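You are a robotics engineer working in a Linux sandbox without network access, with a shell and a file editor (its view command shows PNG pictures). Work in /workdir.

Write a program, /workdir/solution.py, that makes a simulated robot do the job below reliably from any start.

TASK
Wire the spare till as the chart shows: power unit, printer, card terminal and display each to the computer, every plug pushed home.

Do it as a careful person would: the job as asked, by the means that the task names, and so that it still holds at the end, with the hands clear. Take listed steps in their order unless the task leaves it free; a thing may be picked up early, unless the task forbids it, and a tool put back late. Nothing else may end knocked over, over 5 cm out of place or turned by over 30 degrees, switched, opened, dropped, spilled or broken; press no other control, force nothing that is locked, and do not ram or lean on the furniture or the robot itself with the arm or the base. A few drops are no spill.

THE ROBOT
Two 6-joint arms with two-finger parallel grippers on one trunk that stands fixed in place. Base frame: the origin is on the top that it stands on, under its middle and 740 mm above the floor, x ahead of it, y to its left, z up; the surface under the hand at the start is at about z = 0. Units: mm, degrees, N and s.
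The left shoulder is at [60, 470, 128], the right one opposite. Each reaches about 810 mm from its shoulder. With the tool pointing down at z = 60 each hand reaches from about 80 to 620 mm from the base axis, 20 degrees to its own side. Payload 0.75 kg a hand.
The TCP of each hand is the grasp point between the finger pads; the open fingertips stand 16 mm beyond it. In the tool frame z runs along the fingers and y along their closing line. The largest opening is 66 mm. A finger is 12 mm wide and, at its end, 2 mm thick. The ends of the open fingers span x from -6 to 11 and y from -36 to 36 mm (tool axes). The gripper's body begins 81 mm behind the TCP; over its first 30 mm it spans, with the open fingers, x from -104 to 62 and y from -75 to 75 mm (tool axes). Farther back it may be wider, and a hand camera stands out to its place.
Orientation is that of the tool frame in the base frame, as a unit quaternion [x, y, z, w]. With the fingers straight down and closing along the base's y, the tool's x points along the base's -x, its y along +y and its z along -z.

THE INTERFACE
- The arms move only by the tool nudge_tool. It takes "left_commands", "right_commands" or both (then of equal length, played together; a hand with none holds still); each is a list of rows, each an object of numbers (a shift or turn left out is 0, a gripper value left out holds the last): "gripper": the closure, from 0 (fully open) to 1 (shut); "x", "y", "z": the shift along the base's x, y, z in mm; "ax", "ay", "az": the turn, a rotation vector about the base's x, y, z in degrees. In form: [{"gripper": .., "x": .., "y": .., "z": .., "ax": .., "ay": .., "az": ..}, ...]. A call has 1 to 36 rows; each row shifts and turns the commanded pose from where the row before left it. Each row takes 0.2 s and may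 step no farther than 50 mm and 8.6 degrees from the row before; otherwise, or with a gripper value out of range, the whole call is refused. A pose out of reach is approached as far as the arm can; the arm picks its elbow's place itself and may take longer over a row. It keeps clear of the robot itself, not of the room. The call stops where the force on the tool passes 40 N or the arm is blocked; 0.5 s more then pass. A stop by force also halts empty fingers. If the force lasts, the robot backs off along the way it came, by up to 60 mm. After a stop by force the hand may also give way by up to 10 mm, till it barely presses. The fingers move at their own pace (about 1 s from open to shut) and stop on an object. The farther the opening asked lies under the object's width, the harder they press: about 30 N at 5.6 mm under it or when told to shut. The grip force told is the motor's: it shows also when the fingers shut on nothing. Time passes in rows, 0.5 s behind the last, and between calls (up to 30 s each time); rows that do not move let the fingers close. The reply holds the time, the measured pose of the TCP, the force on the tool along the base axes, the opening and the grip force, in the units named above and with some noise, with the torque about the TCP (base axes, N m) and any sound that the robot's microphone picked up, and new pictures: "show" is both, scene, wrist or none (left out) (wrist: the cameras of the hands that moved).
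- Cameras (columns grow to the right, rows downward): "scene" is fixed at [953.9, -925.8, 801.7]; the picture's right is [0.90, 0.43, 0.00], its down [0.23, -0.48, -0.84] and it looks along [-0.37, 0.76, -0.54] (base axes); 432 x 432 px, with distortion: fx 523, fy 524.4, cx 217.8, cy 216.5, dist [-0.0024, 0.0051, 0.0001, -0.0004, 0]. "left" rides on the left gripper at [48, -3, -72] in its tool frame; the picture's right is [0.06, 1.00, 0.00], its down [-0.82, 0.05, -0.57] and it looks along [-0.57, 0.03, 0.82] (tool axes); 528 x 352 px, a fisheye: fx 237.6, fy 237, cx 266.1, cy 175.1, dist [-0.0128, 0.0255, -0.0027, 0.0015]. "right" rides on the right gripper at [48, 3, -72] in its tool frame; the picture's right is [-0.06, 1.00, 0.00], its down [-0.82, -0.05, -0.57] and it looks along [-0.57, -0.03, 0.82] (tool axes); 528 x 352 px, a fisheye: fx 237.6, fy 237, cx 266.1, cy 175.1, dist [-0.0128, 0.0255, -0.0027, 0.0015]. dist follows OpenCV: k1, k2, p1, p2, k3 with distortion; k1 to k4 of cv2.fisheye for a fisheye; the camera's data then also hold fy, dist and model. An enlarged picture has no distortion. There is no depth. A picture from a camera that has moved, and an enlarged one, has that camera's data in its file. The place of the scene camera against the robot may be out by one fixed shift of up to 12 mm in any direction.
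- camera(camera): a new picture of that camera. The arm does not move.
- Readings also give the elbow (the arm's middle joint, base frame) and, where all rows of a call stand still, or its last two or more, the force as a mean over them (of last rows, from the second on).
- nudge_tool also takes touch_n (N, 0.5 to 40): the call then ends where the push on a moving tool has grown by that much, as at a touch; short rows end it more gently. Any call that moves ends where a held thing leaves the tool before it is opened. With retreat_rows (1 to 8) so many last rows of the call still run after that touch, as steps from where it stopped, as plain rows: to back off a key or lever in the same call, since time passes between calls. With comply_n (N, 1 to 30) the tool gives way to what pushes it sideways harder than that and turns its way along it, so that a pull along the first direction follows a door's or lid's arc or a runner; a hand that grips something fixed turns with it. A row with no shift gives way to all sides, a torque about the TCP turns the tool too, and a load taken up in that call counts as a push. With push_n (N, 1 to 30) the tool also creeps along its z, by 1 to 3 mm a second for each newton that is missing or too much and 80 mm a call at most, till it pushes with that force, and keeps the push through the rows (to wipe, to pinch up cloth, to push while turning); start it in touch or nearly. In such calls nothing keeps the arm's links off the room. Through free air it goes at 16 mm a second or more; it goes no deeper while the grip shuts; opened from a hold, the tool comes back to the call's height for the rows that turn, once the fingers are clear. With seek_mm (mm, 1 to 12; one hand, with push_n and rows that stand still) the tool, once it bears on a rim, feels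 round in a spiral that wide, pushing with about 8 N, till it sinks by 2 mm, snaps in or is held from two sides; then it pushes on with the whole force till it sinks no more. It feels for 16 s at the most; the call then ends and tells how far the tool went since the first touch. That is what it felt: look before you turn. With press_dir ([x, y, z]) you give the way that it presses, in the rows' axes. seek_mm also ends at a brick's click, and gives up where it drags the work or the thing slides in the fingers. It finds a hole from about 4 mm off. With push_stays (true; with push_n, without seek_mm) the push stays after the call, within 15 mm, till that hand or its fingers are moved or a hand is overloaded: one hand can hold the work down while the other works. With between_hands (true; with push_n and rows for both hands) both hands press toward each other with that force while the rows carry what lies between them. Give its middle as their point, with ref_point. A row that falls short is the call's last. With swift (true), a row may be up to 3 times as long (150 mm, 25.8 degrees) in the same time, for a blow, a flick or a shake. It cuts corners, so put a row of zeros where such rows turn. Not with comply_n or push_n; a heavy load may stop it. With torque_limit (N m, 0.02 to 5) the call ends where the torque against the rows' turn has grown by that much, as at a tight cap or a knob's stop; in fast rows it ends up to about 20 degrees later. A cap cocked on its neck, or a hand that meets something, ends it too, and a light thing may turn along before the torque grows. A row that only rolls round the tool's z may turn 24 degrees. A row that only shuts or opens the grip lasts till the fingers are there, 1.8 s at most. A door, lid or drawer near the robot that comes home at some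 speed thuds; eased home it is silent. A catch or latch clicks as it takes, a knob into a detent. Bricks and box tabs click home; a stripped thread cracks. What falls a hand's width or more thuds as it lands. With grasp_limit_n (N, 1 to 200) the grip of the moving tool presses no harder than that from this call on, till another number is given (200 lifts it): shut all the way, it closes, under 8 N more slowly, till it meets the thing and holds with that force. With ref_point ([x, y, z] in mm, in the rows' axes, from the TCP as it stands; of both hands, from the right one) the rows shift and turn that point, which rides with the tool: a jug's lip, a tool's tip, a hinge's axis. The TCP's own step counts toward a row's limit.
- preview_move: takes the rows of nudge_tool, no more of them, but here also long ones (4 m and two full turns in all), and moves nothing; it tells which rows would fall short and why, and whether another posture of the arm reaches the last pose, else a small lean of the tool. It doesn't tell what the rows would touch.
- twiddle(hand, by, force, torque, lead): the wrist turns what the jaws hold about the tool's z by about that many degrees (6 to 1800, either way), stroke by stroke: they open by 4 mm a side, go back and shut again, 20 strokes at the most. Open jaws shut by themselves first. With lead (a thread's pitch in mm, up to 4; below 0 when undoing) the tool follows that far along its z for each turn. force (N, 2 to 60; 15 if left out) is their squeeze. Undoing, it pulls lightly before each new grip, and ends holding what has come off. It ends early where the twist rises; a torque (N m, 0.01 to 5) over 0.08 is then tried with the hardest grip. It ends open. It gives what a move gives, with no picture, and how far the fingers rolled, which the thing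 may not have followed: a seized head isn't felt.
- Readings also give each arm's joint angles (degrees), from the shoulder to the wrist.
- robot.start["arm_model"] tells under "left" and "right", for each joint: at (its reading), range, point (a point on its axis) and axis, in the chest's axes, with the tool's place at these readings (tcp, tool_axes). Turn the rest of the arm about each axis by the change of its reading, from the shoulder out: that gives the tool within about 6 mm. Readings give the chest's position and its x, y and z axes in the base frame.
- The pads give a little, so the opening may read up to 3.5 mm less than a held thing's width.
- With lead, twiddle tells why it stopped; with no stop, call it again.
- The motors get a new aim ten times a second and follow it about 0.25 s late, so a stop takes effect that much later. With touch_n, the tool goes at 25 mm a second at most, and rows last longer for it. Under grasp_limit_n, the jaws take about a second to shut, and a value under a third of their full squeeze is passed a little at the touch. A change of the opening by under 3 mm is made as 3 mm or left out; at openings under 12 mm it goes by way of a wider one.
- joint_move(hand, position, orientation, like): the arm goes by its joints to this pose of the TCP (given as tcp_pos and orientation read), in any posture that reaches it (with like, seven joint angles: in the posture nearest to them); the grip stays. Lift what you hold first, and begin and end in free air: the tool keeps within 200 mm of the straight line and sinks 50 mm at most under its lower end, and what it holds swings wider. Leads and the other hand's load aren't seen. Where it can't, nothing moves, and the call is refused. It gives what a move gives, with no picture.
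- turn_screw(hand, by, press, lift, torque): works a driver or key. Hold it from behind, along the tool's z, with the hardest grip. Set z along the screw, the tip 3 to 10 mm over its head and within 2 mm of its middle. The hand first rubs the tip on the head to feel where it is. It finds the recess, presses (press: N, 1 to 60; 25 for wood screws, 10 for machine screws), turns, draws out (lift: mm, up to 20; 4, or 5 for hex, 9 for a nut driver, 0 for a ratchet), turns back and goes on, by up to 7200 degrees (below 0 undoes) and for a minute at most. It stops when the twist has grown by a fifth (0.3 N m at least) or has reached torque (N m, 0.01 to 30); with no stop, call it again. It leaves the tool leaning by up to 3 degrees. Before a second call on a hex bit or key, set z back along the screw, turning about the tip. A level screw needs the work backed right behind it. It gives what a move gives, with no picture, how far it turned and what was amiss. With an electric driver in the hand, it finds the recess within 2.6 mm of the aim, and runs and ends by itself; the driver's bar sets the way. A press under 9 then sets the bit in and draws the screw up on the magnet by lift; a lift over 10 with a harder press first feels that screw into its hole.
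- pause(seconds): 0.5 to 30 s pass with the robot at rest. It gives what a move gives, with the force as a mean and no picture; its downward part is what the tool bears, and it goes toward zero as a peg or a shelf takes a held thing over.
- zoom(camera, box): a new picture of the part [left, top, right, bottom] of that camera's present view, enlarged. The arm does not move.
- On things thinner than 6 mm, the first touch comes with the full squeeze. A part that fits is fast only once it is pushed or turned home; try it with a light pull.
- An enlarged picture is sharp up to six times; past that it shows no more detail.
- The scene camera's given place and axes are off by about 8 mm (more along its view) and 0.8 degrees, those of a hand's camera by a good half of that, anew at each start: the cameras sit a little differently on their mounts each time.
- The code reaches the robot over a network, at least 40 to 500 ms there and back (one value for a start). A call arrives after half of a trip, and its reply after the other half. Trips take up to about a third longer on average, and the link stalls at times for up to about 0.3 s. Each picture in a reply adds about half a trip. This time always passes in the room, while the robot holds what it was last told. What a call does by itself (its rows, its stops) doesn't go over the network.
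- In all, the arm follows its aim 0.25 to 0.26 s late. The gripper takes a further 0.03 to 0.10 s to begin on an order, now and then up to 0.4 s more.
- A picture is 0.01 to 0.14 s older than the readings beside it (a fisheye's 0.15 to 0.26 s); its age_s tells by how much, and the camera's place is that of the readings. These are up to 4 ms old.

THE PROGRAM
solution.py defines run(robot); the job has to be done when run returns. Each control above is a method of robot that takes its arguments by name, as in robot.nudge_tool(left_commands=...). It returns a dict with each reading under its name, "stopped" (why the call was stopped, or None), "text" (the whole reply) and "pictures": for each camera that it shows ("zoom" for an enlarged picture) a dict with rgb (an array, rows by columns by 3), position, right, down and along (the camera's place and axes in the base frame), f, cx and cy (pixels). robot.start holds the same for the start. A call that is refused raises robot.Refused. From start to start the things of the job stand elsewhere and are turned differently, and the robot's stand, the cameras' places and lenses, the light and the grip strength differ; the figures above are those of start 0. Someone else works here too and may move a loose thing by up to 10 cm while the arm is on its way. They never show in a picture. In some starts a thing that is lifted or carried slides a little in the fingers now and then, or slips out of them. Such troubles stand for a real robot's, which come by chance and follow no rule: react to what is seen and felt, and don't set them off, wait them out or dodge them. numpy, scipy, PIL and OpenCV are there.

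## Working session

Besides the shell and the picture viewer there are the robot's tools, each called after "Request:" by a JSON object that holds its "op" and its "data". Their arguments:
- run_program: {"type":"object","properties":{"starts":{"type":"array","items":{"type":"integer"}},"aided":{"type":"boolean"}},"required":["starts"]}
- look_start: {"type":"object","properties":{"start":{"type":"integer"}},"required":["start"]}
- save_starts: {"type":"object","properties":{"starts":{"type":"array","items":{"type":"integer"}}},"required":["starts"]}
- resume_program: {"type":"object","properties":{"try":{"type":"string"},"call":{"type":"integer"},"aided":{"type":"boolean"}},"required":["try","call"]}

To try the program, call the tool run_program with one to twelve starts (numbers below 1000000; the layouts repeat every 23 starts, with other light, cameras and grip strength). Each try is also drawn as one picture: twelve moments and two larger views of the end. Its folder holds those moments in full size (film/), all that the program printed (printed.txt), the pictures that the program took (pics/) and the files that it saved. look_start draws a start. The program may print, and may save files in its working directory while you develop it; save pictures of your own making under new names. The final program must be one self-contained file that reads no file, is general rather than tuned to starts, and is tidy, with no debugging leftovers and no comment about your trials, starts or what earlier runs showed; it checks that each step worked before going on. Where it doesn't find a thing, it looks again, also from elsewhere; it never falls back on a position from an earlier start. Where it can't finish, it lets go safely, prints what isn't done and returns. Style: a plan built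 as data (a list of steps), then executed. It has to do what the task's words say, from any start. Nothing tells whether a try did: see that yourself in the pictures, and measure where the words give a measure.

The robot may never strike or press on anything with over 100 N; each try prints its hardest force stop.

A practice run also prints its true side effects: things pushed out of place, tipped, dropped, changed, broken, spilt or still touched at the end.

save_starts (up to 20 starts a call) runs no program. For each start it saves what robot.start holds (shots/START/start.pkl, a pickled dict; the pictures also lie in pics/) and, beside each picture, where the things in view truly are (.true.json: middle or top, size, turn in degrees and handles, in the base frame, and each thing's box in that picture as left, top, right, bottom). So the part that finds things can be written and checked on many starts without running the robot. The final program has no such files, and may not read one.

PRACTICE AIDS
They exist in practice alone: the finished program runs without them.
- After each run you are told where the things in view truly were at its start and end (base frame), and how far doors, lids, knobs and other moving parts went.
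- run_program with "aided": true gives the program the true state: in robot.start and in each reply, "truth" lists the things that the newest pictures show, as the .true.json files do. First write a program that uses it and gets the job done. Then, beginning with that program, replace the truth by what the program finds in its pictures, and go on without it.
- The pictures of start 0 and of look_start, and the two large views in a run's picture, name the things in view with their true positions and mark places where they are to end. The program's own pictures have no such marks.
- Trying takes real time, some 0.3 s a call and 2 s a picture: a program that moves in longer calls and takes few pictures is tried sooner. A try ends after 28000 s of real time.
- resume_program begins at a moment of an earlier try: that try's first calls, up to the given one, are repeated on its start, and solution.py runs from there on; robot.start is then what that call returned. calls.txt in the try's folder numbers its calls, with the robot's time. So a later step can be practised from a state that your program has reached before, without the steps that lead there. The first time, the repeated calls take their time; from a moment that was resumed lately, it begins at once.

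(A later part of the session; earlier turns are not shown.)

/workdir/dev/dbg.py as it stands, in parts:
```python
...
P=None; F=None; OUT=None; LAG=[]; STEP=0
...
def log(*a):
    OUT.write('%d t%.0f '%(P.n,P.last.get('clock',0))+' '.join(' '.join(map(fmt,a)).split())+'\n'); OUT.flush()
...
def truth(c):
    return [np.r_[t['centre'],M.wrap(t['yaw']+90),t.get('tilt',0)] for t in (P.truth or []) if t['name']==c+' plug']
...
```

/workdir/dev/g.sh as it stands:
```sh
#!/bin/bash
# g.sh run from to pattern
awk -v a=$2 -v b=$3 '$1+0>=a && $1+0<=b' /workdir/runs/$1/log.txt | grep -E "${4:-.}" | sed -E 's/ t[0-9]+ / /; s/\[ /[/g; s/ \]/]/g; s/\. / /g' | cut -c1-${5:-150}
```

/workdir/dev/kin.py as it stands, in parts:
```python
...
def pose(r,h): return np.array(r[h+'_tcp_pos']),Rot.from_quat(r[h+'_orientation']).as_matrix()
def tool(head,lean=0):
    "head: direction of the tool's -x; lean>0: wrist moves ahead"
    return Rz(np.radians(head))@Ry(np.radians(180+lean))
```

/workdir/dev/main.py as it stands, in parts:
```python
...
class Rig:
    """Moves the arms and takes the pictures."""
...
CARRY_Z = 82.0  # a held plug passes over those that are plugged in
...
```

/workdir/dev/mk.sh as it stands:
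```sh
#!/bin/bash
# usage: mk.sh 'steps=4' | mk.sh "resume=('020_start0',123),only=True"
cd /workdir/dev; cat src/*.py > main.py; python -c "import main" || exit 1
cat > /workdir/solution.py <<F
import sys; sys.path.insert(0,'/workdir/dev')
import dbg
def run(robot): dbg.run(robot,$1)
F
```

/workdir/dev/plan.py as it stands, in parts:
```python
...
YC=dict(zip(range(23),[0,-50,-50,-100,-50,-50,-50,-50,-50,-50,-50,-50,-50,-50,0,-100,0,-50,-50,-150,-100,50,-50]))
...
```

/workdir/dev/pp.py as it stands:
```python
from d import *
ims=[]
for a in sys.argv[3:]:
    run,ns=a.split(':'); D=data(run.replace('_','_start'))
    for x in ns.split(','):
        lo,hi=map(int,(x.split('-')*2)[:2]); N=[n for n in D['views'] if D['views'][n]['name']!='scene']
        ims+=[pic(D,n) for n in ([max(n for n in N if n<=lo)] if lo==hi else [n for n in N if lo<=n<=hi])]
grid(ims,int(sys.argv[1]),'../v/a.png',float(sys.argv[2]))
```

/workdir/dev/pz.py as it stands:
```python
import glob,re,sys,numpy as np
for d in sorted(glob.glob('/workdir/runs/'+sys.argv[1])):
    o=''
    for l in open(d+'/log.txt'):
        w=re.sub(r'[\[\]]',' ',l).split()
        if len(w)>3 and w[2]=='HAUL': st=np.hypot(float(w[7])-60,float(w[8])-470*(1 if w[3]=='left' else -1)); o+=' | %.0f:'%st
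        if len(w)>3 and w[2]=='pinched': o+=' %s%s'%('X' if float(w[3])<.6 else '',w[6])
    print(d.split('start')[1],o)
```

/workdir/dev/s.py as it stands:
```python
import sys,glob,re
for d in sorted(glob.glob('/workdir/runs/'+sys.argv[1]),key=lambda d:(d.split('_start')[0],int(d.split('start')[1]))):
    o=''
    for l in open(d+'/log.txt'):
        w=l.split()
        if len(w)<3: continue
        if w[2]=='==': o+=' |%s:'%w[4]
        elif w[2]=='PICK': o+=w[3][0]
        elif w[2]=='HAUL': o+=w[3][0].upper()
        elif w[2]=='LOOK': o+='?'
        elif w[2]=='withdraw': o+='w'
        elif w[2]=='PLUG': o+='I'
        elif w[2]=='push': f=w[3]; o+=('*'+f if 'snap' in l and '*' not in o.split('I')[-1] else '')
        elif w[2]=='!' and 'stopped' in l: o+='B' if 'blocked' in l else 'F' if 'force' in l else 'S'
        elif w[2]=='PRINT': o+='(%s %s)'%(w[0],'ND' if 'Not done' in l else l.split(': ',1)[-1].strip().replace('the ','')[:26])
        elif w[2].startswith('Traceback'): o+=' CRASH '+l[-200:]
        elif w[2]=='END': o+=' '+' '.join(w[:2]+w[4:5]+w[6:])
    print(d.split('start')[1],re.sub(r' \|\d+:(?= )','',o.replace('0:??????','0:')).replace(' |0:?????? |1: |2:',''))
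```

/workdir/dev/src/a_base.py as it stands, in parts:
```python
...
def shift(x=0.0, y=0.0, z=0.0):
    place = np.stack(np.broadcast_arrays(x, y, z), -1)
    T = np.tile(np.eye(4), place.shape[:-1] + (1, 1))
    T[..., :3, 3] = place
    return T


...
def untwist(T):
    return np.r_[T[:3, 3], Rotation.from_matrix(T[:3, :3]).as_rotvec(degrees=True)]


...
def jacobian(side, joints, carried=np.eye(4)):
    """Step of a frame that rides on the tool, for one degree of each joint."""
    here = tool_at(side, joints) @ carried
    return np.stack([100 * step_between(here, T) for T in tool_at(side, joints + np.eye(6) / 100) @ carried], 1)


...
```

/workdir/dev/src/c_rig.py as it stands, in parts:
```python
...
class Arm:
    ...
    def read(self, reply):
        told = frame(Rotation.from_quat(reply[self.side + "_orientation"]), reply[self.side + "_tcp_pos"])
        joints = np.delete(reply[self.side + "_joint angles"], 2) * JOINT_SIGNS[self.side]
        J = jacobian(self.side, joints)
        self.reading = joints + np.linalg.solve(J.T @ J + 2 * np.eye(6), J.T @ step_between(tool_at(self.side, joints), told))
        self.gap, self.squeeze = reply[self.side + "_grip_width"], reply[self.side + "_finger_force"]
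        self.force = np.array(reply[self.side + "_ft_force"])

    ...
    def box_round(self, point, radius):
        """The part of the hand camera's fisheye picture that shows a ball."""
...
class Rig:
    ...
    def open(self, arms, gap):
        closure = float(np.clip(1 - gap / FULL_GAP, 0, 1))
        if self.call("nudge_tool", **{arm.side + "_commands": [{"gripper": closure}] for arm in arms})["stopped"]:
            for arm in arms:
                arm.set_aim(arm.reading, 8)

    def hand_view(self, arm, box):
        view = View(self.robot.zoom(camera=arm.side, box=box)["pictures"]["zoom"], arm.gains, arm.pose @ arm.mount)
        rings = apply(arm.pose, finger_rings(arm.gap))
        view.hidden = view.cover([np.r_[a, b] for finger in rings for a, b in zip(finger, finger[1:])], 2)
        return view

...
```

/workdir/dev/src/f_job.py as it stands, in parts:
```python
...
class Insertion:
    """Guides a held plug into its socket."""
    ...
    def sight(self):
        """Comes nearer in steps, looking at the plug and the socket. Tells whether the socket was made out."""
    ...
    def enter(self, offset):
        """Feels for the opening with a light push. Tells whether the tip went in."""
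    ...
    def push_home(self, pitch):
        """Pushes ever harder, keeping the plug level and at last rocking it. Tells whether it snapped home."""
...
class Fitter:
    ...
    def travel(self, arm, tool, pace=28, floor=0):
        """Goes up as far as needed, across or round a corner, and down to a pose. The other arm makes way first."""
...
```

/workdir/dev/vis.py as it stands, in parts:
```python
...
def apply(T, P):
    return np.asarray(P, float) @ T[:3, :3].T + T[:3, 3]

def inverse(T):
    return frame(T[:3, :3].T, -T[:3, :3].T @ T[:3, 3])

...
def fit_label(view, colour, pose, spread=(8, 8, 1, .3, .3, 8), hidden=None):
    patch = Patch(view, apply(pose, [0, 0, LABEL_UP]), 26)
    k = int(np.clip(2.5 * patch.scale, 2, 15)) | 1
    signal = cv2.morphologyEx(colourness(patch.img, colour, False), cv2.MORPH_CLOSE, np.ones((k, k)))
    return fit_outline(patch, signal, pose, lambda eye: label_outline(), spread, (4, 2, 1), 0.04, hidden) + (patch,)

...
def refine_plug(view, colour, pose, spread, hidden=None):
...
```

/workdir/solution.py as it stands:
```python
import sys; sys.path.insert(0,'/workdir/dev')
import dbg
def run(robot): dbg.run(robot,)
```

Request:
{"op": "run_program", "data": {"starts": [39,36,24,25,28,29,34,35,37,38,43,45], "aided": true}}

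```text
start 39: the program ran to its end; ended at 1244 s after 893 calls; force stops 0; side effects: none; picture: runs/038_start39/film.png
truly, at the start (base frame, mm): red lead middle [466.0, 160.0, 3.0]; red plug middle [474.0, 25.0, 6.0], turned 157.0 degrees; red plug middle [430.0, 44.0, 6.0], turned 157.0 degrees; blue lead middle [536.0, 302.0, 3.0]; blue plug middle [547.0, 171.0, 6.0], turned 174.0 degrees; blue plug middle [499.0, 176.0, 6.0], turned 174.0 degrees; yellow lead middle [436.0, -219.0, 3.0]; yellow plug middle [459.0, -87.0, 6.0], turned 0.0 degrees; yellow plug middle [411.0, -88.0, 6.0], turned 0.0 degrees; green lead middle [538.0, -179.0, 3.0]; green plug middle [562.0, -49.0, 6.0], turned 0.0 degrees; green plug middle [514.0, -49.0, 6.0], turned 0.0 degrees; wiring chart middle [139.0, 6.0, 210.0], turned 92.0 degrees
truly, at the end (base frame, mm): red lead middle [505.0, -181.0, 16.0]; red plug middle [391.0, -310.0, 35.0], turned 91.0 degrees; red plug middle [391.0, -78.0, 35.0], turned 90.0 degrees; blue lead middle [515.0, -110.0, 19.0]; blue plug middle [391.0, -195.0, 37.0], turned 90.0 degrees; blue plug middle [391.0, -26.0, 36.0], turned 89.0 degrees; yellow lead middle [515.0, 104.0, 16.0]; yellow plug middle [389.0, 180.0, 36.0], turned 89.0 degrees; yellow plug middle [389.0, 26.0, 36.0], turned 90.0 degrees; green lead middle [509.0, 190.0, 17.0]; green plug middle [391.0, 300.0, 36.0], turned 90.0 degrees; green plug middle [391.0, 78.0, 35.0], turned 90.0 degrees

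start 36: the program ran to its end; ended at 1380 s after 874 calls; force stops 1, the hardest at 40 N; side effects: none; picture: runs/038_start36/film.png
truly, at the start (base frame, mm): red lead middle [464.0, 74.0, 3.0]; red plug middle [526.0, -32.0, 6.0], turned -146.0 degrees; red plug middle [487.0, -59.0, 6.0], turned -146.0 degrees; blue lead middle [636.0, 173.0, 3.0]; blue plug middle [595.0, 48.0, 6.0], turned 152.0 degrees; blue plug middle [553.0, 71.0, 6.0], turned 152.0 degrees; yellow lead middle [522.0, -279.0, 3.0]; yellow plug middle [516.0, -146.0, 6.0], turned 13.0 degrees; yellow plug middle [468.0, -155.0, 6.0], turned 14.0 degrees; green lead middle [584.0, -371.0, 4.0]; green plug middle [621.0, -235.0, 6.0], turned -7.0 degrees; green plug middle [573.0, -250.0, 6.0], turned -12.0 degrees; wiring chart middle [150.0, -177.0, 210.0], turned 97.0 degrees
truly, at the end (base frame, mm): red lead middle [556.0, -253.0, 16.0]; red plug middle [441.0, -360.0, 35.0], turned 90.0 degrees; red plug middle [441.0, -128.0, 35.0], turned 90.0 degrees; blue lead middle [565.0, -163.0, 16.0]; blue plug middle [441.0, -245.0, 36.0], turned 90.0 degrees; blue plug middle [441.0, -76.0, 36.0], turned 89.0 degrees; yellow lead middle [566.0, 55.0, 17.0]; yellow plug middle [439.0, 130.0, 36.0], turned 89.0 degrees; yellow plug middle [439.0, -24.0, 36.0], turned 91.0 degrees; green lead middle [559.0, 140.0, 19.0]; green plug middle [441.0, 250.0, 36.0], turned 90.0 degrees; green plug middle [441.0, 28.0, 36.0], turned 90.0 degrees

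start 24: the program ran to its end; ended at 1369 s after 958 calls; force stops 0; side effects: none; picture: runs/038_start24/film.png
truly, at the start (base frame, mm): red lead middle [458.0, 217.0, 3.0]; red plug middle [515.0, 109.0, 6.0], turned -147.0 degrees; red plug middle [475.0, 82.0, 6.0], turned -147.0 degrees; blue lead middle [642.0, 111.0, 3.0]; blue plug middle [617.0, -18.0, 6.0], turned 158.0 degrees; blue plug middle [572.0, -1.0, 6.0], turned 158.0 degrees; yellow lead middle [554.0, -330.0, 4.0]; yellow plug middle [526.0, -197.0, 6.0], turned 20.0 degrees; yellow plug middle [483.0, -219.0, 6.0], turned 20.0 degrees; green lead middle [586.0, -346.0, 3.0]; green plug middle [626.0, -220.0, 6.0], turned -7.0 degrees; green plug middle [579.0, -214.0, 6.0], turned -5.0 degrees; wiring chart middle [150.0, 80.0, 210.0], turned 92.0 degrees
truly, at the end (base frame, mm): red lead middle [556.0, -254.0, 16.0]; red plug middle [440.0, -360.0, 36.0], turned 91.0 degrees; red plug middle [441.0, -128.0, 35.0], turned 90.0 degrees; blue lead middle [564.0, -161.0, 16.0]; blue plug middle [441.0, -245.0, 36.0], turned 90.0 degrees; blue plug middle [441.0, -76.0, 36.0], turned 90.0 degrees; yellow lead middle [565.0, 55.0, 16.0]; yellow plug middle [439.0, 130.0, 36.0], turned 90.0 degrees; yellow plug middle [439.0, -24.0, 36.0], turned 90.0 degrees; green lead middle [559.0, 140.0, 18.0]; green plug middle [441.0, 250.0, 36.0], turned 90.0 degrees; green plug middle [441.0, 28.0, 36.0], turned 90.0 degrees

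start 25: the program ran to its end; ended at 1647 s after 912 calls; force stops 1, the hardest at 40 N; side effects: none; picture: runs/038_start25/film.png
truly, at the start (base frame, mm): red lead middle [548.0, 146.0, 4.0]; red plug middle [523.0, 16.0, 6.0], turned 158.0 degrees; red plug middle [478.0, 34.0, 6.0], turned 159.0 degrees; blue lead middle [562.0, 225.0, 3.0]; blue plug middle [639.0, 128.0, 6.0], turned -163.0 degrees; blue plug middle [584.0, 84.0, 6.0], turned -160.0 degrees; yellow lead middle [461.0, -224.0, 3.0]; yellow plug middle [515.0, -111.0, 6.0], turned -30.0 degrees; yellow plug middle [474.0, -88.0, 6.0], turned -30.0 degrees; green lead middle [571.0, -316.0, 3.0]; green plug middle [610.0, -189.0, 6.0], turned -6.0 degrees; green plug middle [562.0, -184.0, 6.0], turned -6.0 degrees; wiring chart middle [142.0, -141.0, 210.0], turned 89.0 degrees
truly, at the end (base frame, mm): red lead middle [557.0, -245.0, 15.0]; red plug middle [441.0, -360.0, 36.0], turned 90.0 degrees; red plug middle [441.0, -128.0, 35.0], turned 90.0 degrees; blue lead middle [564.0, -161.0, 16.0]; blue plug middle [440.0, -245.0, 36.0], turned 90.0 degrees; blue plug middle [441.0, -76.0, 35.0], turned 90.0 degrees; yellow lead middle [565.0, 57.0, 16.0]; yellow plug middle [439.0, 130.0, 35.0], turned 89.0 degrees; yellow plug middle [439.0, -24.0, 36.0], turned 90.0 degrees; green lead middle [559.0, 140.0, 17.0]; green plug middle [441.0, 250.0, 36.0], turned 90.0 degrees; green plug middle [441.0, 28.0, 35.0], turned 90.0 degrees

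start 28: the program ran to its end; ended at 1338 s after 908 calls; force stops 0; side effects: none; picture: runs/038_start28/film.png
truly, at the start (base frame, mm): red lead middle [483.0, 240.0, 3.0]; red plug middle [512.0, 111.0, 6.0], turned -178.0 degrees; red plug middle [464.0, 109.0, 6.0], turned -178.0 degrees; blue lead middle [596.0, 166.0, 3.0]; blue plug middle [619.0, 36.0, 6.0], turned 180.0 degrees; blue plug middle [571.0, 36.0, 6.0], turned 180.0 degrees; yellow lead middle [457.0, -311.0, 3.0]; yellow plug middle [502.0, -194.0, 6.0], turned -25.0 degrees; yellow plug middle [459.0, -173.0, 6.0], turned -25.0 degrees; green lead middle [578.0, -170.0, 3.0]; green plug middle [559.0, -39.0, 6.0], turned 19.0 degrees; green plug middle [514.0, -55.0, 6.0], turned 19.0 degrees; wiring chart middle [176.0, -150.0, 210.0], turned 84.0 degrees
truly, at the end (base frame, mm): red lead middle [557.0, -245.0, 17.0]; red plug middle [441.0, -360.0, 36.0], turned 90.0 degrees; red plug middle [440.0, -128.0, 36.0], turned 89.0 degrees; blue lead middle [563.0, -160.0, 13.0]; blue plug middle [441.0, -245.0, 36.0], turned 91.0 degrees; blue plug middle [441.0, -76.0, 35.0], turned 90.0 degrees; yellow lead middle [562.0, 70.0, 16.0]; yellow plug middle [439.0, 130.0, 36.0], turned 89.0 degrees; yellow plug middle [439.0, -24.0, 36.0], turned 90.0 degrees; green lead middle [559.0, 139.0, 18.0]; green plug middle [441.0, 250.0, 36.0], turned 90.0 degrees; green plug middle [441.0, 28.0, 36.0], turned 89.0 degrees

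start 29: the program ran to its end; ended at 1406 s after 913 calls; force stops 0; side effects: none; picture: runs/038_start29/film.png
truly, at the start (base frame, mm): red lead middle [465.0, 224.0, 3.0]; red plug middle [478.0, 93.0, 6.0], turned 175.0 degrees; red plug middle [430.0, 97.0, 6.0], turned 175.0 degrees; blue lead middle [497.0, 66.0, 3.0]; blue plug middle [452.0, 21.0, 6.0], turned -152.0 degrees; blue plug middle [410.0, -2.0, 6.0], turned -152.0 degrees; yellow lead middle [464.0, -264.0, 3.0]; yellow plug middle [454.0, -131.0, 6.0], turned 15.0 degrees; yellow plug middle [408.0, -142.0, 6.0], turned 14.0 degrees; green lead middle [422.0, -360.0, 4.0]; green plug middle [470.0, -242.0, 6.0], turned -1.0 degrees; green plug middle [402.0, -221.0, 6.0], turned 0.0 degrees; wiring chart middle [140.0, -137.0, 210.0], turned 96.0 degrees
truly, at the end (base frame, mm): red lead middle [486.0, -245.0, 18.0]; red plug middle [391.0, -128.0, 35.0], turned 90.0 degrees; red plug middle [390.0, -360.0, 36.0], turned 91.0 degrees; blue lead middle [470.0, -224.0, 16.0]; blue plug middle [391.0, -245.0, 36.0], turned 92.0 degrees; blue plug middle [391.0, -76.0, 36.0], turned 90.0 degrees; yellow lead middle [515.0, 60.0, 16.0]; yellow plug middle [389.0, 130.0, 36.0], turned 90.0 degrees; yellow plug middle [389.0, -24.0, 36.0], turned 91.0 degrees; green lead middle [509.0, 140.0, 19.0]; green plug middle [391.0, 250.0, 36.0], turned 89.0 degrees; green plug middle [391.0, 28.0, 37.0], turned 90.0 degrees

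start 34: the program ran to its end; ended at 1417 s after 884 calls; force stops 1, the hardest at 40 N; side effects: none; picture: runs/038_start34/film.png
truly, at the start (base frame, mm): red lead middle [522.0, 113.0, 3.0]; red plug middle [536.0, -18.0, 6.0], turned 176.0 degrees; red plug middle [488.0, -14.0, 6.0], turned 176.0 degrees; blue lead middle [638.0, 184.0, 3.0]; blue plug middle [634.0, 52.0, 6.0], turned 168.0 degrees; blue plug middle [587.0, 62.0, 6.0], turned 168.0 degrees; yellow lead middle [477.0, -321.0, 3.0]; yellow plug middle [535.0, -201.0, 6.0], turned -16.0 degrees; yellow plug middle [489.0, -188.0, 6.0], turned -16.0 degrees; green lead middle [620.0, -283.0, 3.0]; green plug middle [641.0, -152.0, 6.0], turned 2.0 degrees; green plug middle [593.0, -154.0, 6.0], turned 2.0 degrees; wiring chart middle [149.0, 76.0, 210.0], turned 95.0 degrees
truly, at the end (base frame, mm): red lead middle [558.0, -244.0, 18.0]; red plug middle [442.0, -360.0, 36.0], turned 91.0 degrees; red plug middle [440.0, -128.0, 36.0], turned 90.0 degrees; blue lead middle [564.0, -161.0, 17.0]; blue plug middle [441.0, -245.0, 36.0], turned 91.0 degrees; blue plug middle [441.0, -76.0, 36.0], turned 90.0 degrees; yellow lead middle [565.0, 57.0, 16.0]; yellow plug middle [439.0, 130.0, 36.0], turned 89.0 degrees; yellow plug middle [439.0, -24.0, 36.0], turned 90.0 degrees; green lead middle [559.0, 140.0, 19.0]; green plug middle [441.0, 250.0, 36.0], turned 90.0 degrees; green plug middle [442.0, 28.0, 37.0], turned 91.0 degrees

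start 35: the program ran to its end; ended at 2694 s after 1764 calls; force stops 2, the hardest at 40 N; side effects: none; picture: runs/038_start35/film.png
truly, at the start (base frame, mm): red lead middle [476.0, 182.0, 3.0]; red plug middle [532.0, 62.0, 6.0], turned -165.0 degrees; red plug middle [486.0, 50.0, 6.0], turned -165.0 degrees; blue lead middle [605.0, 179.0, 3.0]; blue plug middle [627.0, 49.0, 6.0], turned 179.0 degrees; blue plug middle [579.0, 49.0, 6.0], turned 179.0 degrees; yellow lead middle [481.0, -319.0, 3.0]; yellow plug middle [541.0, -199.0, 6.0], turned -16.0 degrees; yellow plug middle [494.0, -186.0, 6.0], turned -16.0 degrees; green lead middle [575.0, -162.0, 3.0]; green plug middle [543.0, -38.0, 6.0], turned 17.0 degrees; green plug middle [497.0, -53.0, 6.0], turned 17.0 degrees; wiring chart middle [154.0, 30.0, 210.0], turned 82.0 degrees
truly, at the end (base frame, mm): red lead middle [557.0, -244.0, 17.0]; red plug middle [440.0, -360.0, 36.0], turned 90.0 degrees; red plug middle [440.0, -128.0, 35.0], turned 90.0 degrees; blue lead middle [564.0, -160.0, 15.0]; blue plug middle [441.0, -245.0, 36.0], turned 91.0 degrees; blue plug middle [441.0, -76.0, 35.0], turned 89.0 degrees; yellow lead middle [492.0, 141.0, 20.0]; yellow plug middle [439.0, 131.0, 37.0], turned 92.0 degrees; yellow plug middle [444.0, -22.0, 35.0], turned 95.0 degrees; green lead middle [454.0, 107.0, 43.0]; green plug middle [441.0, 29.0, 36.0], turned 93.0 degrees; green plug middle [441.0, 250.0, 35.0], turned 91.0 degrees

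start 37: the program ran to its end; ended at 1674 s after 909 calls; force stops 0; side effects: none; picture: runs/038_start37/film.png
truly, at the start (base frame, mm): red lead middle [464.0, 234.0, 3.0]; red plug middle [513.0, 122.0, 6.0], turned -153.0 degrees; red plug middle [470.0, 100.0, 6.0], turned -153.0 degrees; blue lead middle [553.0, 286.0, 3.0]; blue plug middle [606.0, 165.0, 6.0], turned -167.0 degrees; blue plug middle [559.0, 154.0, 6.0], turned -167.0 degrees; yellow lead middle [468.0, -149.0, 3.0]; yellow plug middle [533.0, -41.0, 6.0], turned -35.0 degrees; yellow plug middle [494.0, -14.0, 6.0], turned -35.0 degrees; green lead middle [593.0, -246.0, 3.0]; green plug middle [607.0, -114.0, 6.0], turned 5.0 degrees; green plug middle [559.0, -118.0, 6.0], turned 5.0 degrees; wiring chart middle [148.0, -89.0, 210.0], turned 87.0 degrees
truly, at the end (base frame, mm): red lead middle [556.0, -203.0, 16.0]; red plug middle [440.0, -310.0, 36.0], turned 90.0 degrees; red plug middle [440.0, -78.0, 36.0], turned 90.0 degrees; blue lead middle [564.0, -110.0, 18.0]; blue plug middle [440.0, -195.0, 36.0], turned 90.0 degrees; blue plug middle [441.0, -26.0, 36.0], turned 90.0 degrees; yellow lead middle [564.0, 116.0, 16.0]; yellow plug middle [439.0, 180.0, 36.0], turned 90.0 degrees; yellow plug middle [439.0, 26.0, 36.0], turned 90.0 degrees; green lead middle [559.0, 190.0, 18.0]; green plug middle [441.0, 300.0, 36.0], turned 90.0 degrees; green plug middle [441.0, 78.0, 36.0], turned 90.0 degrees

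start 38: the program ran to its end; ended at 1464 s after 1019 calls; force stops 1, the hardest at 40 N; side effects: none; picture: runs/038_start38/film.png
truly, at the start (base frame, mm): red lead middle [488.0, 125.0, 3.0]; red plug middle [523.0, -2.0, 6.0], turned -175.0 degrees; red plug middle [476.0, -6.0, 6.0], turned -175.0 degrees; blue lead middle [617.0, 144.0, 3.0]; blue plug middle [636.0, 13.0, 6.0], turned 178.0 degrees; blue plug middle [588.0, 15.0, 6.0], turned 178.0 degrees; yellow lead middle [455.0, -346.0, 3.0]; yellow plug middle [503.0, -233.0, 6.0], turned -30.0 degrees; yellow plug middle [461.0, -209.0, 6.0], turned -30.0 degrees; green lead middle [553.0, -212.0, 3.0]; green plug middle [519.0, -85.0, 6.0], turned 23.0 degrees; green plug middle [475.0, -104.0, 6.0], turned 23.0 degrees; wiring chart middle [168.0, -184.0, 210.0], turned 89.0 degrees
truly, at the end (base frame, mm): red lead middle [557.0, -293.0, 18.0]; red plug middle [441.0, -410.0, 36.0], turned 91.0 degrees; red plug middle [440.0, -178.0, 36.0], turned 91.0 degrees; blue lead middle [565.0, -208.0, 16.0]; blue plug middle [441.0, -294.0, 35.0], turned 94.0 degrees; blue plug middle [441.0, -126.0, 36.0], turned 90.0 degrees; yellow lead middle [562.0, 23.0, 16.0]; yellow plug middle [439.0, 80.0, 36.0], turned 89.0 degrees; yellow plug middle [439.0, -74.0, 36.0], turned 91.0 degrees; green lead middle [559.0, 92.0, 18.0]; green plug middle [441.0, 200.0, 36.0], turned 90.0 degrees; green plug middle [441.0, -22.0, 37.0], turned 90.0 degrees

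start 43: the program ran to its end; ended at 1260 s after 846 calls; force stops 0; side effects: none; picture: runs/038_start43/film.png
truly, at the start (base frame, mm): red lead middle [462.0, 139.0, 3.0]; red plug middle [508.0, 20.0, 6.0], turned -162.0 degrees; red plug middle [463.0, 5.0, 6.0], turned -162.0 degrees; blue lead middle [515.0, 24.0, 3.0]; blue plug middle [518.0, -108.0, 6.0], turned 171.0 degrees; blue plug middle [470.0, -100.0, 6.0], turned 171.0 degrees; yellow lead middle [458.0, -353.0, 3.0]; yellow plug middle [507.0, -236.0, 6.0], turned -25.0 degrees; yellow plug middle [463.0, -215.0, 6.0], turned -25.0 degrees; green lead middle [635.0, -311.0, 3.0]; green plug middle [621.0, -180.0, 6.0], turned 16.0 degrees; green plug middle [575.0, -193.0, 6.0], turned 16.0 degrees; wiring chart middle [83.0, -176.0, 210.0], turned 39.0 degrees
truly, at the end (base frame, mm): red lead middle [557.0, -300.0, 18.0]; red plug middle [441.0, -410.0, 36.0], turned 90.0 degrees; red plug middle [440.0, -178.0, 36.0], turned 90.0 degrees; blue lead middle [564.0, -212.0, 17.0]; blue plug middle [441.0, -295.0, 36.0], turned 91.0 degrees; blue plug middle [441.0, -126.0, 36.0], turned 90.0 degrees; yellow lead middle [563.0, 19.0, 16.0]; yellow plug middle [439.0, 80.0, 36.0], turned 89.0 degrees; yellow plug middle [439.0, -74.0, 36.0], turned 90.0 degrees; green lead middle [559.0, 90.0, 17.0]; green plug middle [441.0, 200.0, 35.0], turned 89.0 degrees; green plug middle [441.0, -22.0, 36.0], turned 91.0 degrees

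start 45: the program ran to its end; ended at 1323 s after 894 calls; force stops 0; side effects: none; picture: runs/038_start45/film.png
truly, at the start (base frame, mm): red lead middle [468.0, 124.0, 3.0]; red plug middle [509.0, -1.0, 6.0], turned -171.0 degrees; red plug middle [461.0, -9.0, 6.0], turned -171.0 degrees; blue lead middle [586.0, 157.0, 3.0]; blue plug middle [617.0, 28.0, 6.0], turned -177.0 degrees; blue plug middle [569.0, 26.0, 6.0], turned -177.0 degrees; yellow lead middle [465.0, -325.0, 3.0]; yellow plug middle [520.0, -208.0, 6.0], turned -25.0 degrees; yellow plug middle [476.0, -188.0, 6.0], turned -25.0 degrees; green lead middle [582.0, -241.0, 3.0]; green plug middle [614.0, -113.0, 6.0], turned -3.0 degrees; green plug middle [566.0, -110.0, 6.0], turned -3.0 degrees; wiring chart middle [158.0, -108.0, 210.0], turned 98.0 degrees
truly, at the end (base frame, mm): red lead middle [558.0, -245.0, 17.0]; red plug middle [442.0, -360.0, 35.0], turned 91.0 degrees; red plug middle [440.0, -128.0, 35.0], turned 90.0 degrees; blue lead middle [564.0, -160.0, 15.0]; blue plug middle [441.0, -245.0, 36.0], turned 91.0 degrees; blue plug middle [441.0, -76.0, 35.0], turned 90.0 degrees; yellow lead middle [565.0, 66.0, 16.0]; yellow plug middle [439.0, 130.0, 36.0], turned 89.0 degrees; yellow plug middle [440.0, -24.0, 36.0], turned 90.0 degrees; green lead middle [559.0, 137.0, 16.0]; green plug middle [441.0, 250.0, 35.0], turned 89.0 degrees; green plug middle [441.0, 28.0, 36.0], turned 91.0 degrees
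```

```bash
cd /workdir/dev; python s.py '038*'; python pz.py '038*' | grep -o "[0-9]*: X[^|]*" | tr '\n' '|'
```

```text
24  |4:RL |5:RL |6:LLR |7:rI*20.00rI*16.00 |8:LR |9:rI*16.00rI*20.00 |10:L |11:lIw*16.00lrI*20.00 |12:?L |13:lI*16.00lI*22.50 958 t1367 2036 149 filled 8
25  |4:RL |5:RL |6:LR |7:rI*16.00rI*20.00 |8:LR |9:rI*16.00rI*16.00 |10:??L |11:llrIF*14.00lI*16.00 |12:?L |13:lI*12.00lI*20.00 912 t1639 2188 159 filled 8
28  |4:RL |5:RL |6:LR |7:rI*12.00rI*12.00 |8:LR |9:rI*16.00rI*12.00 |10:???L |11:lI*16.00lrI*20.00 |12:?L |13:lI*16.00lI*16.00 908 t1335 2003 154 filled 8
29  |4:RL |5:RL |6:LR |7:rI*12.00rI*16.00 |8:LR |9:rrI*12.00rI*20.00 |10:???L |11:rrIw*20.00lI*16.00 |12:??L |13:lI*16.00lI*16.00 913 t1402 2086 184 filled 8
34  |4:RL |5:RL |6:LR |7:rI*16.00rI*12.00 |8:LR |9:rI*16.00rI*16.00 |10:L |11:lI*16.00lrI*12.00 |12:L |13:lI*16.00lIF 884 t1411 2004 147 filled 8
35  |4:RL |5:RL |6:LR |7:rI*16.00rI*16.00 |8:LR |9:rI*16.00rI*20.00 |10:L |11:lI*16.00lrIBwwSw(745 plug is not in fingers)LLLB(844 stopped in row 6 (left han)BL(853 cord is not where it was s)L(861 cord is not where it was s)L(869 cord is not where it was s)(872 ND) |12:L |13:llI*16.00???R???R???R???R???l(1201 plug is not where it was s)???l(1232 plug is not where it was s)R???l(1286 plug is not where it was s)RrllI*20.00 |17:LLLLL(1593 a plug does not come to li)LLLLB(1720 stopped in row 6 (left han)BFFL(1731 cord is not where it was s)(1734 ND) 1764 t2692 3885 432 filled 7
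36  |4:RL |5:RL |6:LLR |7:rI*16.00rIF*22.50 |8:LR |9:rI*20.00rI*20.00 |10:L |11:lI*12.00lrI*12.00 |12:L |13:??lI*12.00?lI*16.00 874 t1376 1998 158 filled 8
37  |4:RLS(139 stopped in row 22 (left ha)L |5:RL |6:LR |7:LR |8:rI*20.00rI*12.00 |9:R |10:rI*12.00rI*12.00 |11:L |12:lIw*8.00lI*16.00 |13:L |14:??lI*16.00lI*12.00 909 t1668 2271 152 filled 8
38  |4:RL |5:RL |6:LR |7:rI*20.00rI*16.00 |8:LR |9:rI*16.00rI*16.00 |10:?L |11:lI*12.00lrI*16.00 |12:L |13:llI*16.00rIwwrIF*18.00 1019 t1461 2195 157 filled 8
39  |4:RL |5:RL |6:LR |7:LR |8:rI*20.00rI*12.00 |9:???R |10:rI*16.00rI*16.00 |11:L |12:lI*16.00lI*16.00 |13:L |14:l(746 plug is not where it was s)?lI*16.00lI*20.00 893 t1242 1897 172 filled 8
43  |4:RL |5:RL |6:LR |7:rI*12.00rI*16.00 |8:LR |9:rI*16.00rI*16.00 |10:?L |11:lI*12.00lrI*12.00 |12:L |13:lI*16.00rrI*20.00 846 t1256 1934 151 filled 8
45  |4:RL |5:RL |6:LR |7:rI*20.00rI*16.00 |8:LR |9:rI*20.00rI*16.00 |10:L |11:lI*12.00lrI*16.00 |12:L |13:lI*12.00lI*20.00 894 t1320 1981 147 filled 8
629: X1.4 -1.4 |581: X5.9 0.3 |644: X2.2 -0.6 |570: X6.2 0.1 |637: X5. 4.2 |621: X4. 0.3 |
```

```bash
cd /workdir/dev; ./g.sh 038_start35 630 790 'PICK|PLUG|hold|enter|push|withdraw|!|PRINT|HAUL|survey' 175
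```

```text
630 survey yellow ([536 40 223.]) (752 753 1022 1008)
630 PICK left yellow [536 40 223.] [-2 180 -25 10 -18.]
645 hold [0.5 0.1 2.7 25.4 -1.2 0.1] gap 15.00 ([439 130 35 -180 92.] [536 39 38 -156 90.])
663 survey yellow ([478 -24 210.]) (738 752 1033 1016)
663 PICK right yellow [478 -24 210.] [-9 0 8 -5 0.]
676 hold [-10 0.1 0.5 6.4 0.9 -0.4] gap 15.00 ([439 130 36 179 91.] [478 -29 36 -150 91.])
676 PLUG right (yellow computer)
681 hold [-10 0.1 0.6 6.7 1 -0.2] gap 15.00 ([439 130 36 179 91.] [476 -24 41 -180 87.])
684 hold [-10 0.1 0.6 6.8 1.1 -0.2] gap 15.00 ([439 130 36 179 91.] [472 -26 44 -180 88.])
698 enter 0 [2.6 -0.3 -4.3]
699 enter 3 [3.9 -0.7 -3.9]
700 push 8.00 [4.4 -0.5 -4 -0 -0.8 0.1] [21.9 14.2 -3.6]
701 push 12.00 [4.8 -0.1 -4.2 -0.1 -0.7 0.] [21.8 12.1 -2.6]
702 push 16.00 [6.2 -0.4 -4.2 -0.3 -0.6 -0.1] [23.3 9.3 -2.4]
703 push 16.00 [6.1 -0.5 -3.5 -0.4 -0.6 -0.3] [6.6 -9.4 7.2]
704 push 20.00 [10 -1.3 1.5 -0.1 -3.3 0.5] [8 -15.3 -0.6]
705 push 20.00 [11.1 -1.1 1.6 -0.1 -4.3 0.4] [28.6 8.7 -0.9]
706 push 22.50 [11.2 -1 1.6 -0.3 -4.1 0.4] [28.6 10.7 -2.]
707 push 25.00 [11.5 -1 3.3 -0 -4.4 0.4] [11.2 -12.3 10.7]
708 push 27.50 [11.7 -0.5 3.2 -0.1 -4.4 0.7] [32.4 12.4 -1.9]
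709 push 30.00 [12.2 -0.1 3.7 0 -4.5 0.6] [16.8 -4.3 9.5]
710 ! stopped in row 2 (right hand): the arm was blocked; the commanded pose is now the measured one
710 push 30.00 [12.5 0.3 3.5 -0.4 -4.1 0.5] [9.4 12.9 -5.9]
711 push 14.00 [12.4 0.3 3.5 -0.3 -4.2 0.3] [14.7 -1.3 9.7]
712 push 18.00 [12.6 0.3 3.9 -0.4 -4.4 -0.1] [17.2 -3 9.8]
713 push 20.50 [12.7 0.4 3.9 -0.4 -4.4 -0.1] [22.3 0.8 9.5]
714 push 23.00 [12.7 0.5 4.1 -0.3 -4.5 -0.2] [21 2 7.3]
715 push 25.50 [13.7 0.6 4.3 -0.1 -4.8 0.2] [35.8 22.4 2.1]
720 withdraw False [13.2 0.1 1.9]
721 push 8.00 [13.2 0.1 2.7 -0.7 -2.1 0.] [11.1 1.9 7.1]
722 push 12.00 [13.3 0.1 4 -0.6 -3.8 -0.2] [7.5 -5.8 11.3]
723 push 16.00 [13.6 0.2 4.6 -0.6 -4.3 -0.1] [14.3 -2.2 10.5]
724 push 20.00 [13.6 0.3 4.6 -0.5 -4.5 -0.2] [33 14.3 0.7]
725 push 22.50 [13.7 0.3 4.6 -0.5 -4.5 -0.2] [30.9 13 -0.3]
726 push 25.00 [13.7 0.3 4.8 -0.4 -4.6 -0.2] [16.6 -3.9 8.2]
727 push 27.50 [15.8 0.9 5.6 -0.2 -5.2 0.4] [20.2 1.3 6.5]
728 push 27.50 [21.9 0.2 7.2 -0 -6.4 -0.3] [24.5 4.6 2.]
733 withdraw False [17.2 0.2 5.2]
734 push 8.00 [17.3 0.3 4.5 -0.5 1.1 0.] [24.3 18.9 4.2]
735 push 12.00 [17.7 0.2 3.8 -0.5 2.3 -0.3] [25.4 17 1.7]
736 push 16.00 [17.3 0.1 3.7 -0.8 3.3 -0.1] [28.8 15.8 1.4]
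737 push 20.00 [18.7 -0 5.9 -0.9 2.1 -0.2] [12.2 -11.2 8.6]
738 push 20.00 [20.3 -0 8.1 -0.6 0 -0.2] [14.4 -9 6.1]
739 ! stopped in row 1 (right hand): the held thing left the tool; the commanded pose is now the measured one
741 withdraw True [-2.9 9.6 17.7]
745 PRINT Setback in trying to connect the card terminal: the plug is not in the fingers
760 survey yellow ([425 5 183.]) (739 752 976 1002)
760 HAUL left yellow 0.37 0.37 [635.5 85.] [0 90 0.] to TUG False
```

```bash
cd /workdir/dev; ./g.sh 038_start34 835 870 'PLUG|near|enter|push|withdraw|!|PRINT' 175; echo; ./g.sh 038_start37 115 145 'HAUL|pinch|cord|!|PRINT' 220; echo;  ./g.sh 038_start39 735 765 'PICK|survey|plugfit|!|PRINT' 160
```

```text
835 push 14.00 [9.8 0.5 7.3 0.9 -7.3 0.4] [7.5 7.4 20.5]
836 push 18.00 [9.9 0.6 7.3 0.7 -7.5 0.4] [11.8 8.5 18.6]
837 push 20.50 [10.8 -0 8.5 0.1 -8 -0.] [12.2 6.3 15.5]
838 push 23.00 [14.9 0.1 12.2 -0 -10.6 -0.1] [13.7 4 11.]
839 ! snap

115 HAUL left green 0.71 0.14 [521.5 31.] [-10 90 -12.] to [589 439 300.] True
120 cord [12.3 -10.4 9.] 0.68
128 pinched 0.00 [0.9 1.5 5.] [8.3 -9.2 2.4]
137 pinched 2.40 [-3.8 -1.7 4.2] [-8.8 9.5 0.2]
139 ! stopped in row 22 (left hand): the held thing left the tool; the commanded pose is now the measured one
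139 PRINT Setback in trying to clear the green lead away: stopped in row 22 (left hand): the held thing left the tool; the commanded pose is now the measured one

741 survey green ([538 226 252.] [441 267 58.]) (772 764 886 1386)
741 PICK left green [441 267 58.] [-2 0 0 0 0.]
746 plugfit ([436.2 261.2 5.5 -0.5 -0.5 -122.3] 0.86 0.86)
746 PRINT Setback in trying to connect the display: the plug is not where it was seen
758 survey green ([538 226 253.]) (774 764 885 1390)
762 survey green ([538 226 253.] [436 260 238.]) (774 764 885 2419)
762 PICK left green [436 260 238.] [-9 0 0 0 0.]
```

```bash
cd /workdir/dev; cat > ins.py <<'E'
import glob,re,sys,numpy as np
from plan import YC
A={'red':(-78,-310),'blue':(-26,-195),'yellow':(26,180),'green':(78,300)}
R=[]
for d in sorted(sum((glob.glob('/workdir/runs/'+p) for p in sys.argv[2:]),[])):
    s=int(d.split('start')[1]); cur=None
    for l in open(d+'/log.txt'):
        w=re.sub(r'[\[\]()]',' ',l).split()
        if len(w)<4: continue
        if w[2]=='PLUG':
            y=YC[s%23]+A[w[4]][w[5]!='computer']; x=375 if s%23 in(6,16) else 425; dy=abs(y-(470 if w[3]=='left' else -470))
            cur=dict(run=d.split('/')[-1].replace('start',''),n=w[0],arm=w[3][0],c=w[4],dy=dy,x=x,push=[],enter=[],ev=''); R.append(cur)
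        if w[2] in('PICK','HAUL','=='): cur=None
        if cur is None: continue
        if w[2]=='push': cur['push'].append(list(map(float,w[3:13])))
        if w[2]=='enter': cur['enter'].append(list(map(float,w[3:7])))
        if w[2]=='withdraw': cur['ev']+='w'
        if w[2]=='!': cur['ev']+='B' if 'blocked' in l else 'F' if 'force' in l else 'S' if 'stopped' in l else ''; cur['ev']+='*'*('snap' in l)
R=[r for r in R if r['enter'] and int(r['run'].split('_')[1])%23!=9]
if __name__=='__main__':
    for c in A:
        for lo,hi in ((0,200),(200,330),(330,400),(400,470),(470,600)):
            n=sorted(len(r['push']) for r in R if r['c']==c and lo<=r['dy']<hi)
            if n: print(c,lo,hi,*n)
    for r in R:
        if len(r['push'])>=int(sys.argv[1]) or r['ev']!='*': print(r['run'],r['n'],r['arm'],r['c'],r['x'],r['dy'],len(r['push']),r['ev'],[e[1:] for e in r['enter'] if e[0]==0])
E
python ins.py 9 '034*' '037*' '038*'; ./g.sh 038_start34 790 840 'PLUG|hold|socketfit|near|enter|push|withdraw|!|PRINT' 110
```

```text
red 0 200 3 3 4 4 4 4 4 4 4 4 4 4 4 5 5 5 5 5 5 5 5 6 6
red 200 330 4 4 4 4 4 4 5
red 330 400 3 3 3 4 4 4 4 4 4 4 4 4 4 4 4 5 5 5
red 400 470 4 4
blue 0 200 4 4 4 5 5
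blue 200 330 3 3 3 4 4 4 4 4 4 4 4 4 4 4 4 5 5 5 5 6 6 6
blue 330 400 3 3 3 3 3 3 4 4 4 4 4 4 4 5 5 5 6
blue 400 470 3 4 4 4 6 9
yellow 200 330 5 5 6 6 6 6
yellow 330 400 4 4 4 4 4 4 4 5 5 5 5 5 5 5 5 6 6 6 6 6 6 6 6 8
yellow 400 470 3 3 3 4 4 4 4 4 4 5 5 5 5 5 5 7 7 8 29
green 0 200 3 4 4 4 4 6
green 200 330 3 3 3 3 3 3 4 4 4 4 4 4 4 4 4 4 5 5 5
green 330 400 4 4 4 4 5 5 20
green 400 470 0 3 3 4 4 4 4 4 4 4 5 5 5 5 5 6 8 10
034_23 839 l green 425 392 20 FFw* [[1.2, -0.5, -0.0]]
034_27 620 l yellow 425 340 8 F* [[2.2, 0.4, 0.8]]
034_41 701 r yellow 425 446 7 wF* [[0.6, 1.9, -4.7], [1.5, 0.6, 0.6]]
034_41 897 l green 425 442 6 F* [[0.1, -1.3, 0.8]]
034_44 557 l blue 425 446 6 F* [[0.7, -0.9, 0.1]]
037_44 669 l blue 425 446 9 F* [[0.5, -1.5, 0.8]]
038_24 631 l yellow 425 340 6 w* [[1.0, -1.5, 1.2], [2.4, 0.1, 0.8]]
038_25 664 r yellow 425 446 8 F* [[1.2, -0.1, 0.1]]
038_29 645 r yellow 375 446 5 w* [[0.7, 2.5, 0.2], [1.3, -0.7, -0.6]]
038_34 811 l green 425 442 10 F* [[0.6, -0.9, 0.9]]
038_35 676 r yellow 425 446 29 BwwSw [[2.6, -0.3, -4.3]]
038_36 364 r blue 425 394 6 F* [[0.7, 1.2, 0.2]]
038_37 631 l yellow 425 444 3 w* [[1.6, -0.9, -8.9], [3.0, -0.8, 0.6]]
038_38 857 r green 425 448 0 ww [[0.1, 0.4, -0.2], [-1.0, 2.0, 0.9]]
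038_38 941 r green 425 448 8 F* [[0.2, 0.8, 0.3]]
811 hold [-9.1 -0.1 0.2 7.4 0 0.2] gap 19.80 ([441 250 36 -180 89.] [549 174 40 -128 90.])
811 PLUG left (green computer)
816 hold [-9.1 -0.1 0.3 9.6 0.3 0.2] gap 19.80 ([441 250 36 -180 90.] [477 27 60 -180 91.])
817 socketfit ([422.7 27.8 34.6 -0.1 1.3 -179.8] 0.88)
819 hold [-9.1 -0.1 0.6 10.4 0.2 0.1] gap 19.80 ([441 250 36 -180 90.] [467 31 25 -180 91.])
820 socketfit ([422.8 28.3 35.1 -0.1 1.4 -179.8] 0.76)
822 socketfit ([422.4 28 34.6 -0.1 1.5 -179.9] 0.94)
823 near [-5 -0.4 -0.2]
824 near [-3.8 0.2 -0.3]
825 enter 0 [0.6 -0.9 0.9]
826 enter 3 [0.7 -0.8 0.8]
827 enter 6 [0.7 -0.8 0.7]
828 enter 9 [3.1 0 0.9]
829 push 8.00 [3.4 0.1 0.8 0.6 -2.5 0.7] [11.1 -3.9 3.7]
830 push 12.00 [3.4 0.2 0.7 0.6 -2.5 0.8] [14.7 -5.9 1.9]
831 push 16.00 [4.5 0.6 0.5 0.5 -2.5 0.2] [17.5 -1.1 -1.1]
832 push 20.00 [7.9 0.8 4.4 0.5 -4.5 0.] [5.5 17.2 8.5]
833 push 20.00 [8.4 0.8 6.3 0.8 -7.3 0.1] [12.9 10 7.6]
834 ! stopped in row 2 (left hand): the force on the tool passed its limit at 40 N (the readings are from afte
834 push 22.50 [9.1 0 6.3 1.1 -6.4 0.1] [-12.1 10.6 1.]
835 push 14.00 [9.8 0.5 7.3 0.9 -7.3 0.4] [7.5 7.4 20.5]
836 push 18.00 [9.9 0.6 7.3 0.7 -7.5 0.4] [11.8 8.5 18.6]
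837 push 20.50 [10.8 -0 8.5 0.1 -8 -0.] [12.2 6.3 15.5]
838 push 23.00 [14.9 0.1 12.2 -0 -10.6 -0.1] [13.7 4 11.]
839 ! snap
```

```bash
cd /workdir/dev; cat > xi.py <<'E'
import dbg
arm,socket,hold=dbg.ARGS; rig=F.rig; bench=F.bench
def torques():
    r=P.last; w=np.r_[r[arm.side+'_ft_force'],r[arm.side+'_ft_torque']]
    J=jacobian(arm.side,arm.reading); return -(np.degrees(J[:3].T)/1000@w[:3]+J[3:].T@w[3:])
def report(I,tag,look=True):
    t=torques(); q0=I.__dict__.setdefault('q0',arm.reading)
    o=[tag,untwist(inverse(I.pose)@arm.pose@I.tip),'q',arm.reading-q0,'tau',t]
    if look:
        v=rig.hand_view(arm,arm.box_round(apply(I.pose,[-8,0,10]),36)); n=dbg.log; dbg.log=lambda *a:None
        plug=refine_plug(v,I.colour,arm.pose@inverse(I.hold),(3,.5,2,1,6,1))[0]
        lab,sh,_=fit_label(v,I.colour,I.pose,(6,6,6,3,.01,3)); dbg.log=n
        tr=min(truth(I.colour),key=lambda t:abs(t[1]-I.pose[1,3]))
        o+=['slip',untwist(I.hold@inverse(arm.pose)@plug)[[0,2,4,5]],'lab',untwist(inverse(I.pose)@lab)[[0,1,2,3,5]],'true',tr]
    log(*o)
E
cat > x3.py <<'E'
exec(open('/workdir/dev/xi.py').read())
I=Insertion(bench,arm,socket,hold); F.travel(arm, shift(z=15) @ I.tool(-24), 16, CARRY_Z)
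press=Rig.press
def press2(self,arm,tool,point,force,rows=2):
    r=press(self,arm,tool,point,force,rows); report(I,'X %s'%(force@I.pose[:3,:3]).round()); return r
Rig.press=press2
rig.sounds=''; I.sight(); report(I,'X free')
if I.enter((0,0)): I.push_home(0)
rig.open([arm],arm.gap+10); report(I,'X open')
E
./mk.sh "resume=('038_start35',676),only=True,exp='x3.py'"; sed -n '674,680p' ../runs/038_start35/calls.txt; python pp.py 3 .6 038_35:686,744
```

```text
674 1018.4 s nudge_tool
675 1020.2 s nudge_tool
676 1020.3 s zoom
677 1021.6 s nudge_tool
678 1023.3 s nudge_tool
679 1024.1 s nudge_tool
680 1025.7 s nudge_tool
```

Request:
{"op": "resume_program", "data": {"try": "038_start35", "call": 676, "aided": true}}

```text
start 35: the program ran to its end; ended at 1059 s after 58 calls; force stops 2, the hardest at 47 N; side effects: none; picture: runs/039_start35/film.png
truly, at the start (base frame, mm): red lead middle [476.0, 182.0, 3.0]; red plug middle [532.0, 62.0, 6.0], turned -165.0 degrees; red plug middle [486.0, 50.0, 6.0], turned -165.0 degrees; blue lead middle [605.0, 179.0, 3.0]; blue plug middle [627.0, 49.0, 6.0], turned 179.0 degrees; blue plug middle [579.0, 49.0, 6.0], turned 179.0 degrees; yellow lead middle [481.0, -319.0, 3.0]; yellow plug middle [541.0, -199.0, 6.0], turned -16.0 degrees; yellow plug middle [494.0, -186.0, 6.0], turned -16.0 degrees; green lead middle [575.0, -162.0, 3.0]; green plug middle [543.0, -38.0, 6.0], turned 17.0 degrees; green plug middle [497.0, -53.0, 6.0], turned 17.0 degrees; wiring chart middle [154.0, 30.0, 210.0], turned 82.0 degrees
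truly, at the end (base frame, mm): red lead middle [557.0, -245.0, 17.0]; red plug middle [440.0, -360.0, 36.0], turned 90.0 degrees; red plug middle [440.0, -128.0, 35.0], turned 90.0 degrees; blue lead middle [564.0, -160.0, 17.0]; blue plug middle [441.0, -245.0, 36.0], turned 91.0 degrees; blue plug middle [441.0, -76.0, 36.0], turned 90.0 degrees; yellow lead middle [567.0, 56.0, 17.0]; yellow plug middle [439.0, 130.0, 36.0], turned 89.0 degrees; yellow plug middle [443.0, -24.0, 37.0], turned 89.0 degrees; green lead middle [505.0, 462.0, 3.0]; green plug middle [544.0, 333.0, 6.0], turned -159.0 degrees; green plug middle [589.0, 364.0, 6.0], turned -162.0 degrees; wiring chart middle [129.0, -8.0, 210.0], turned 90.0 degrees
```

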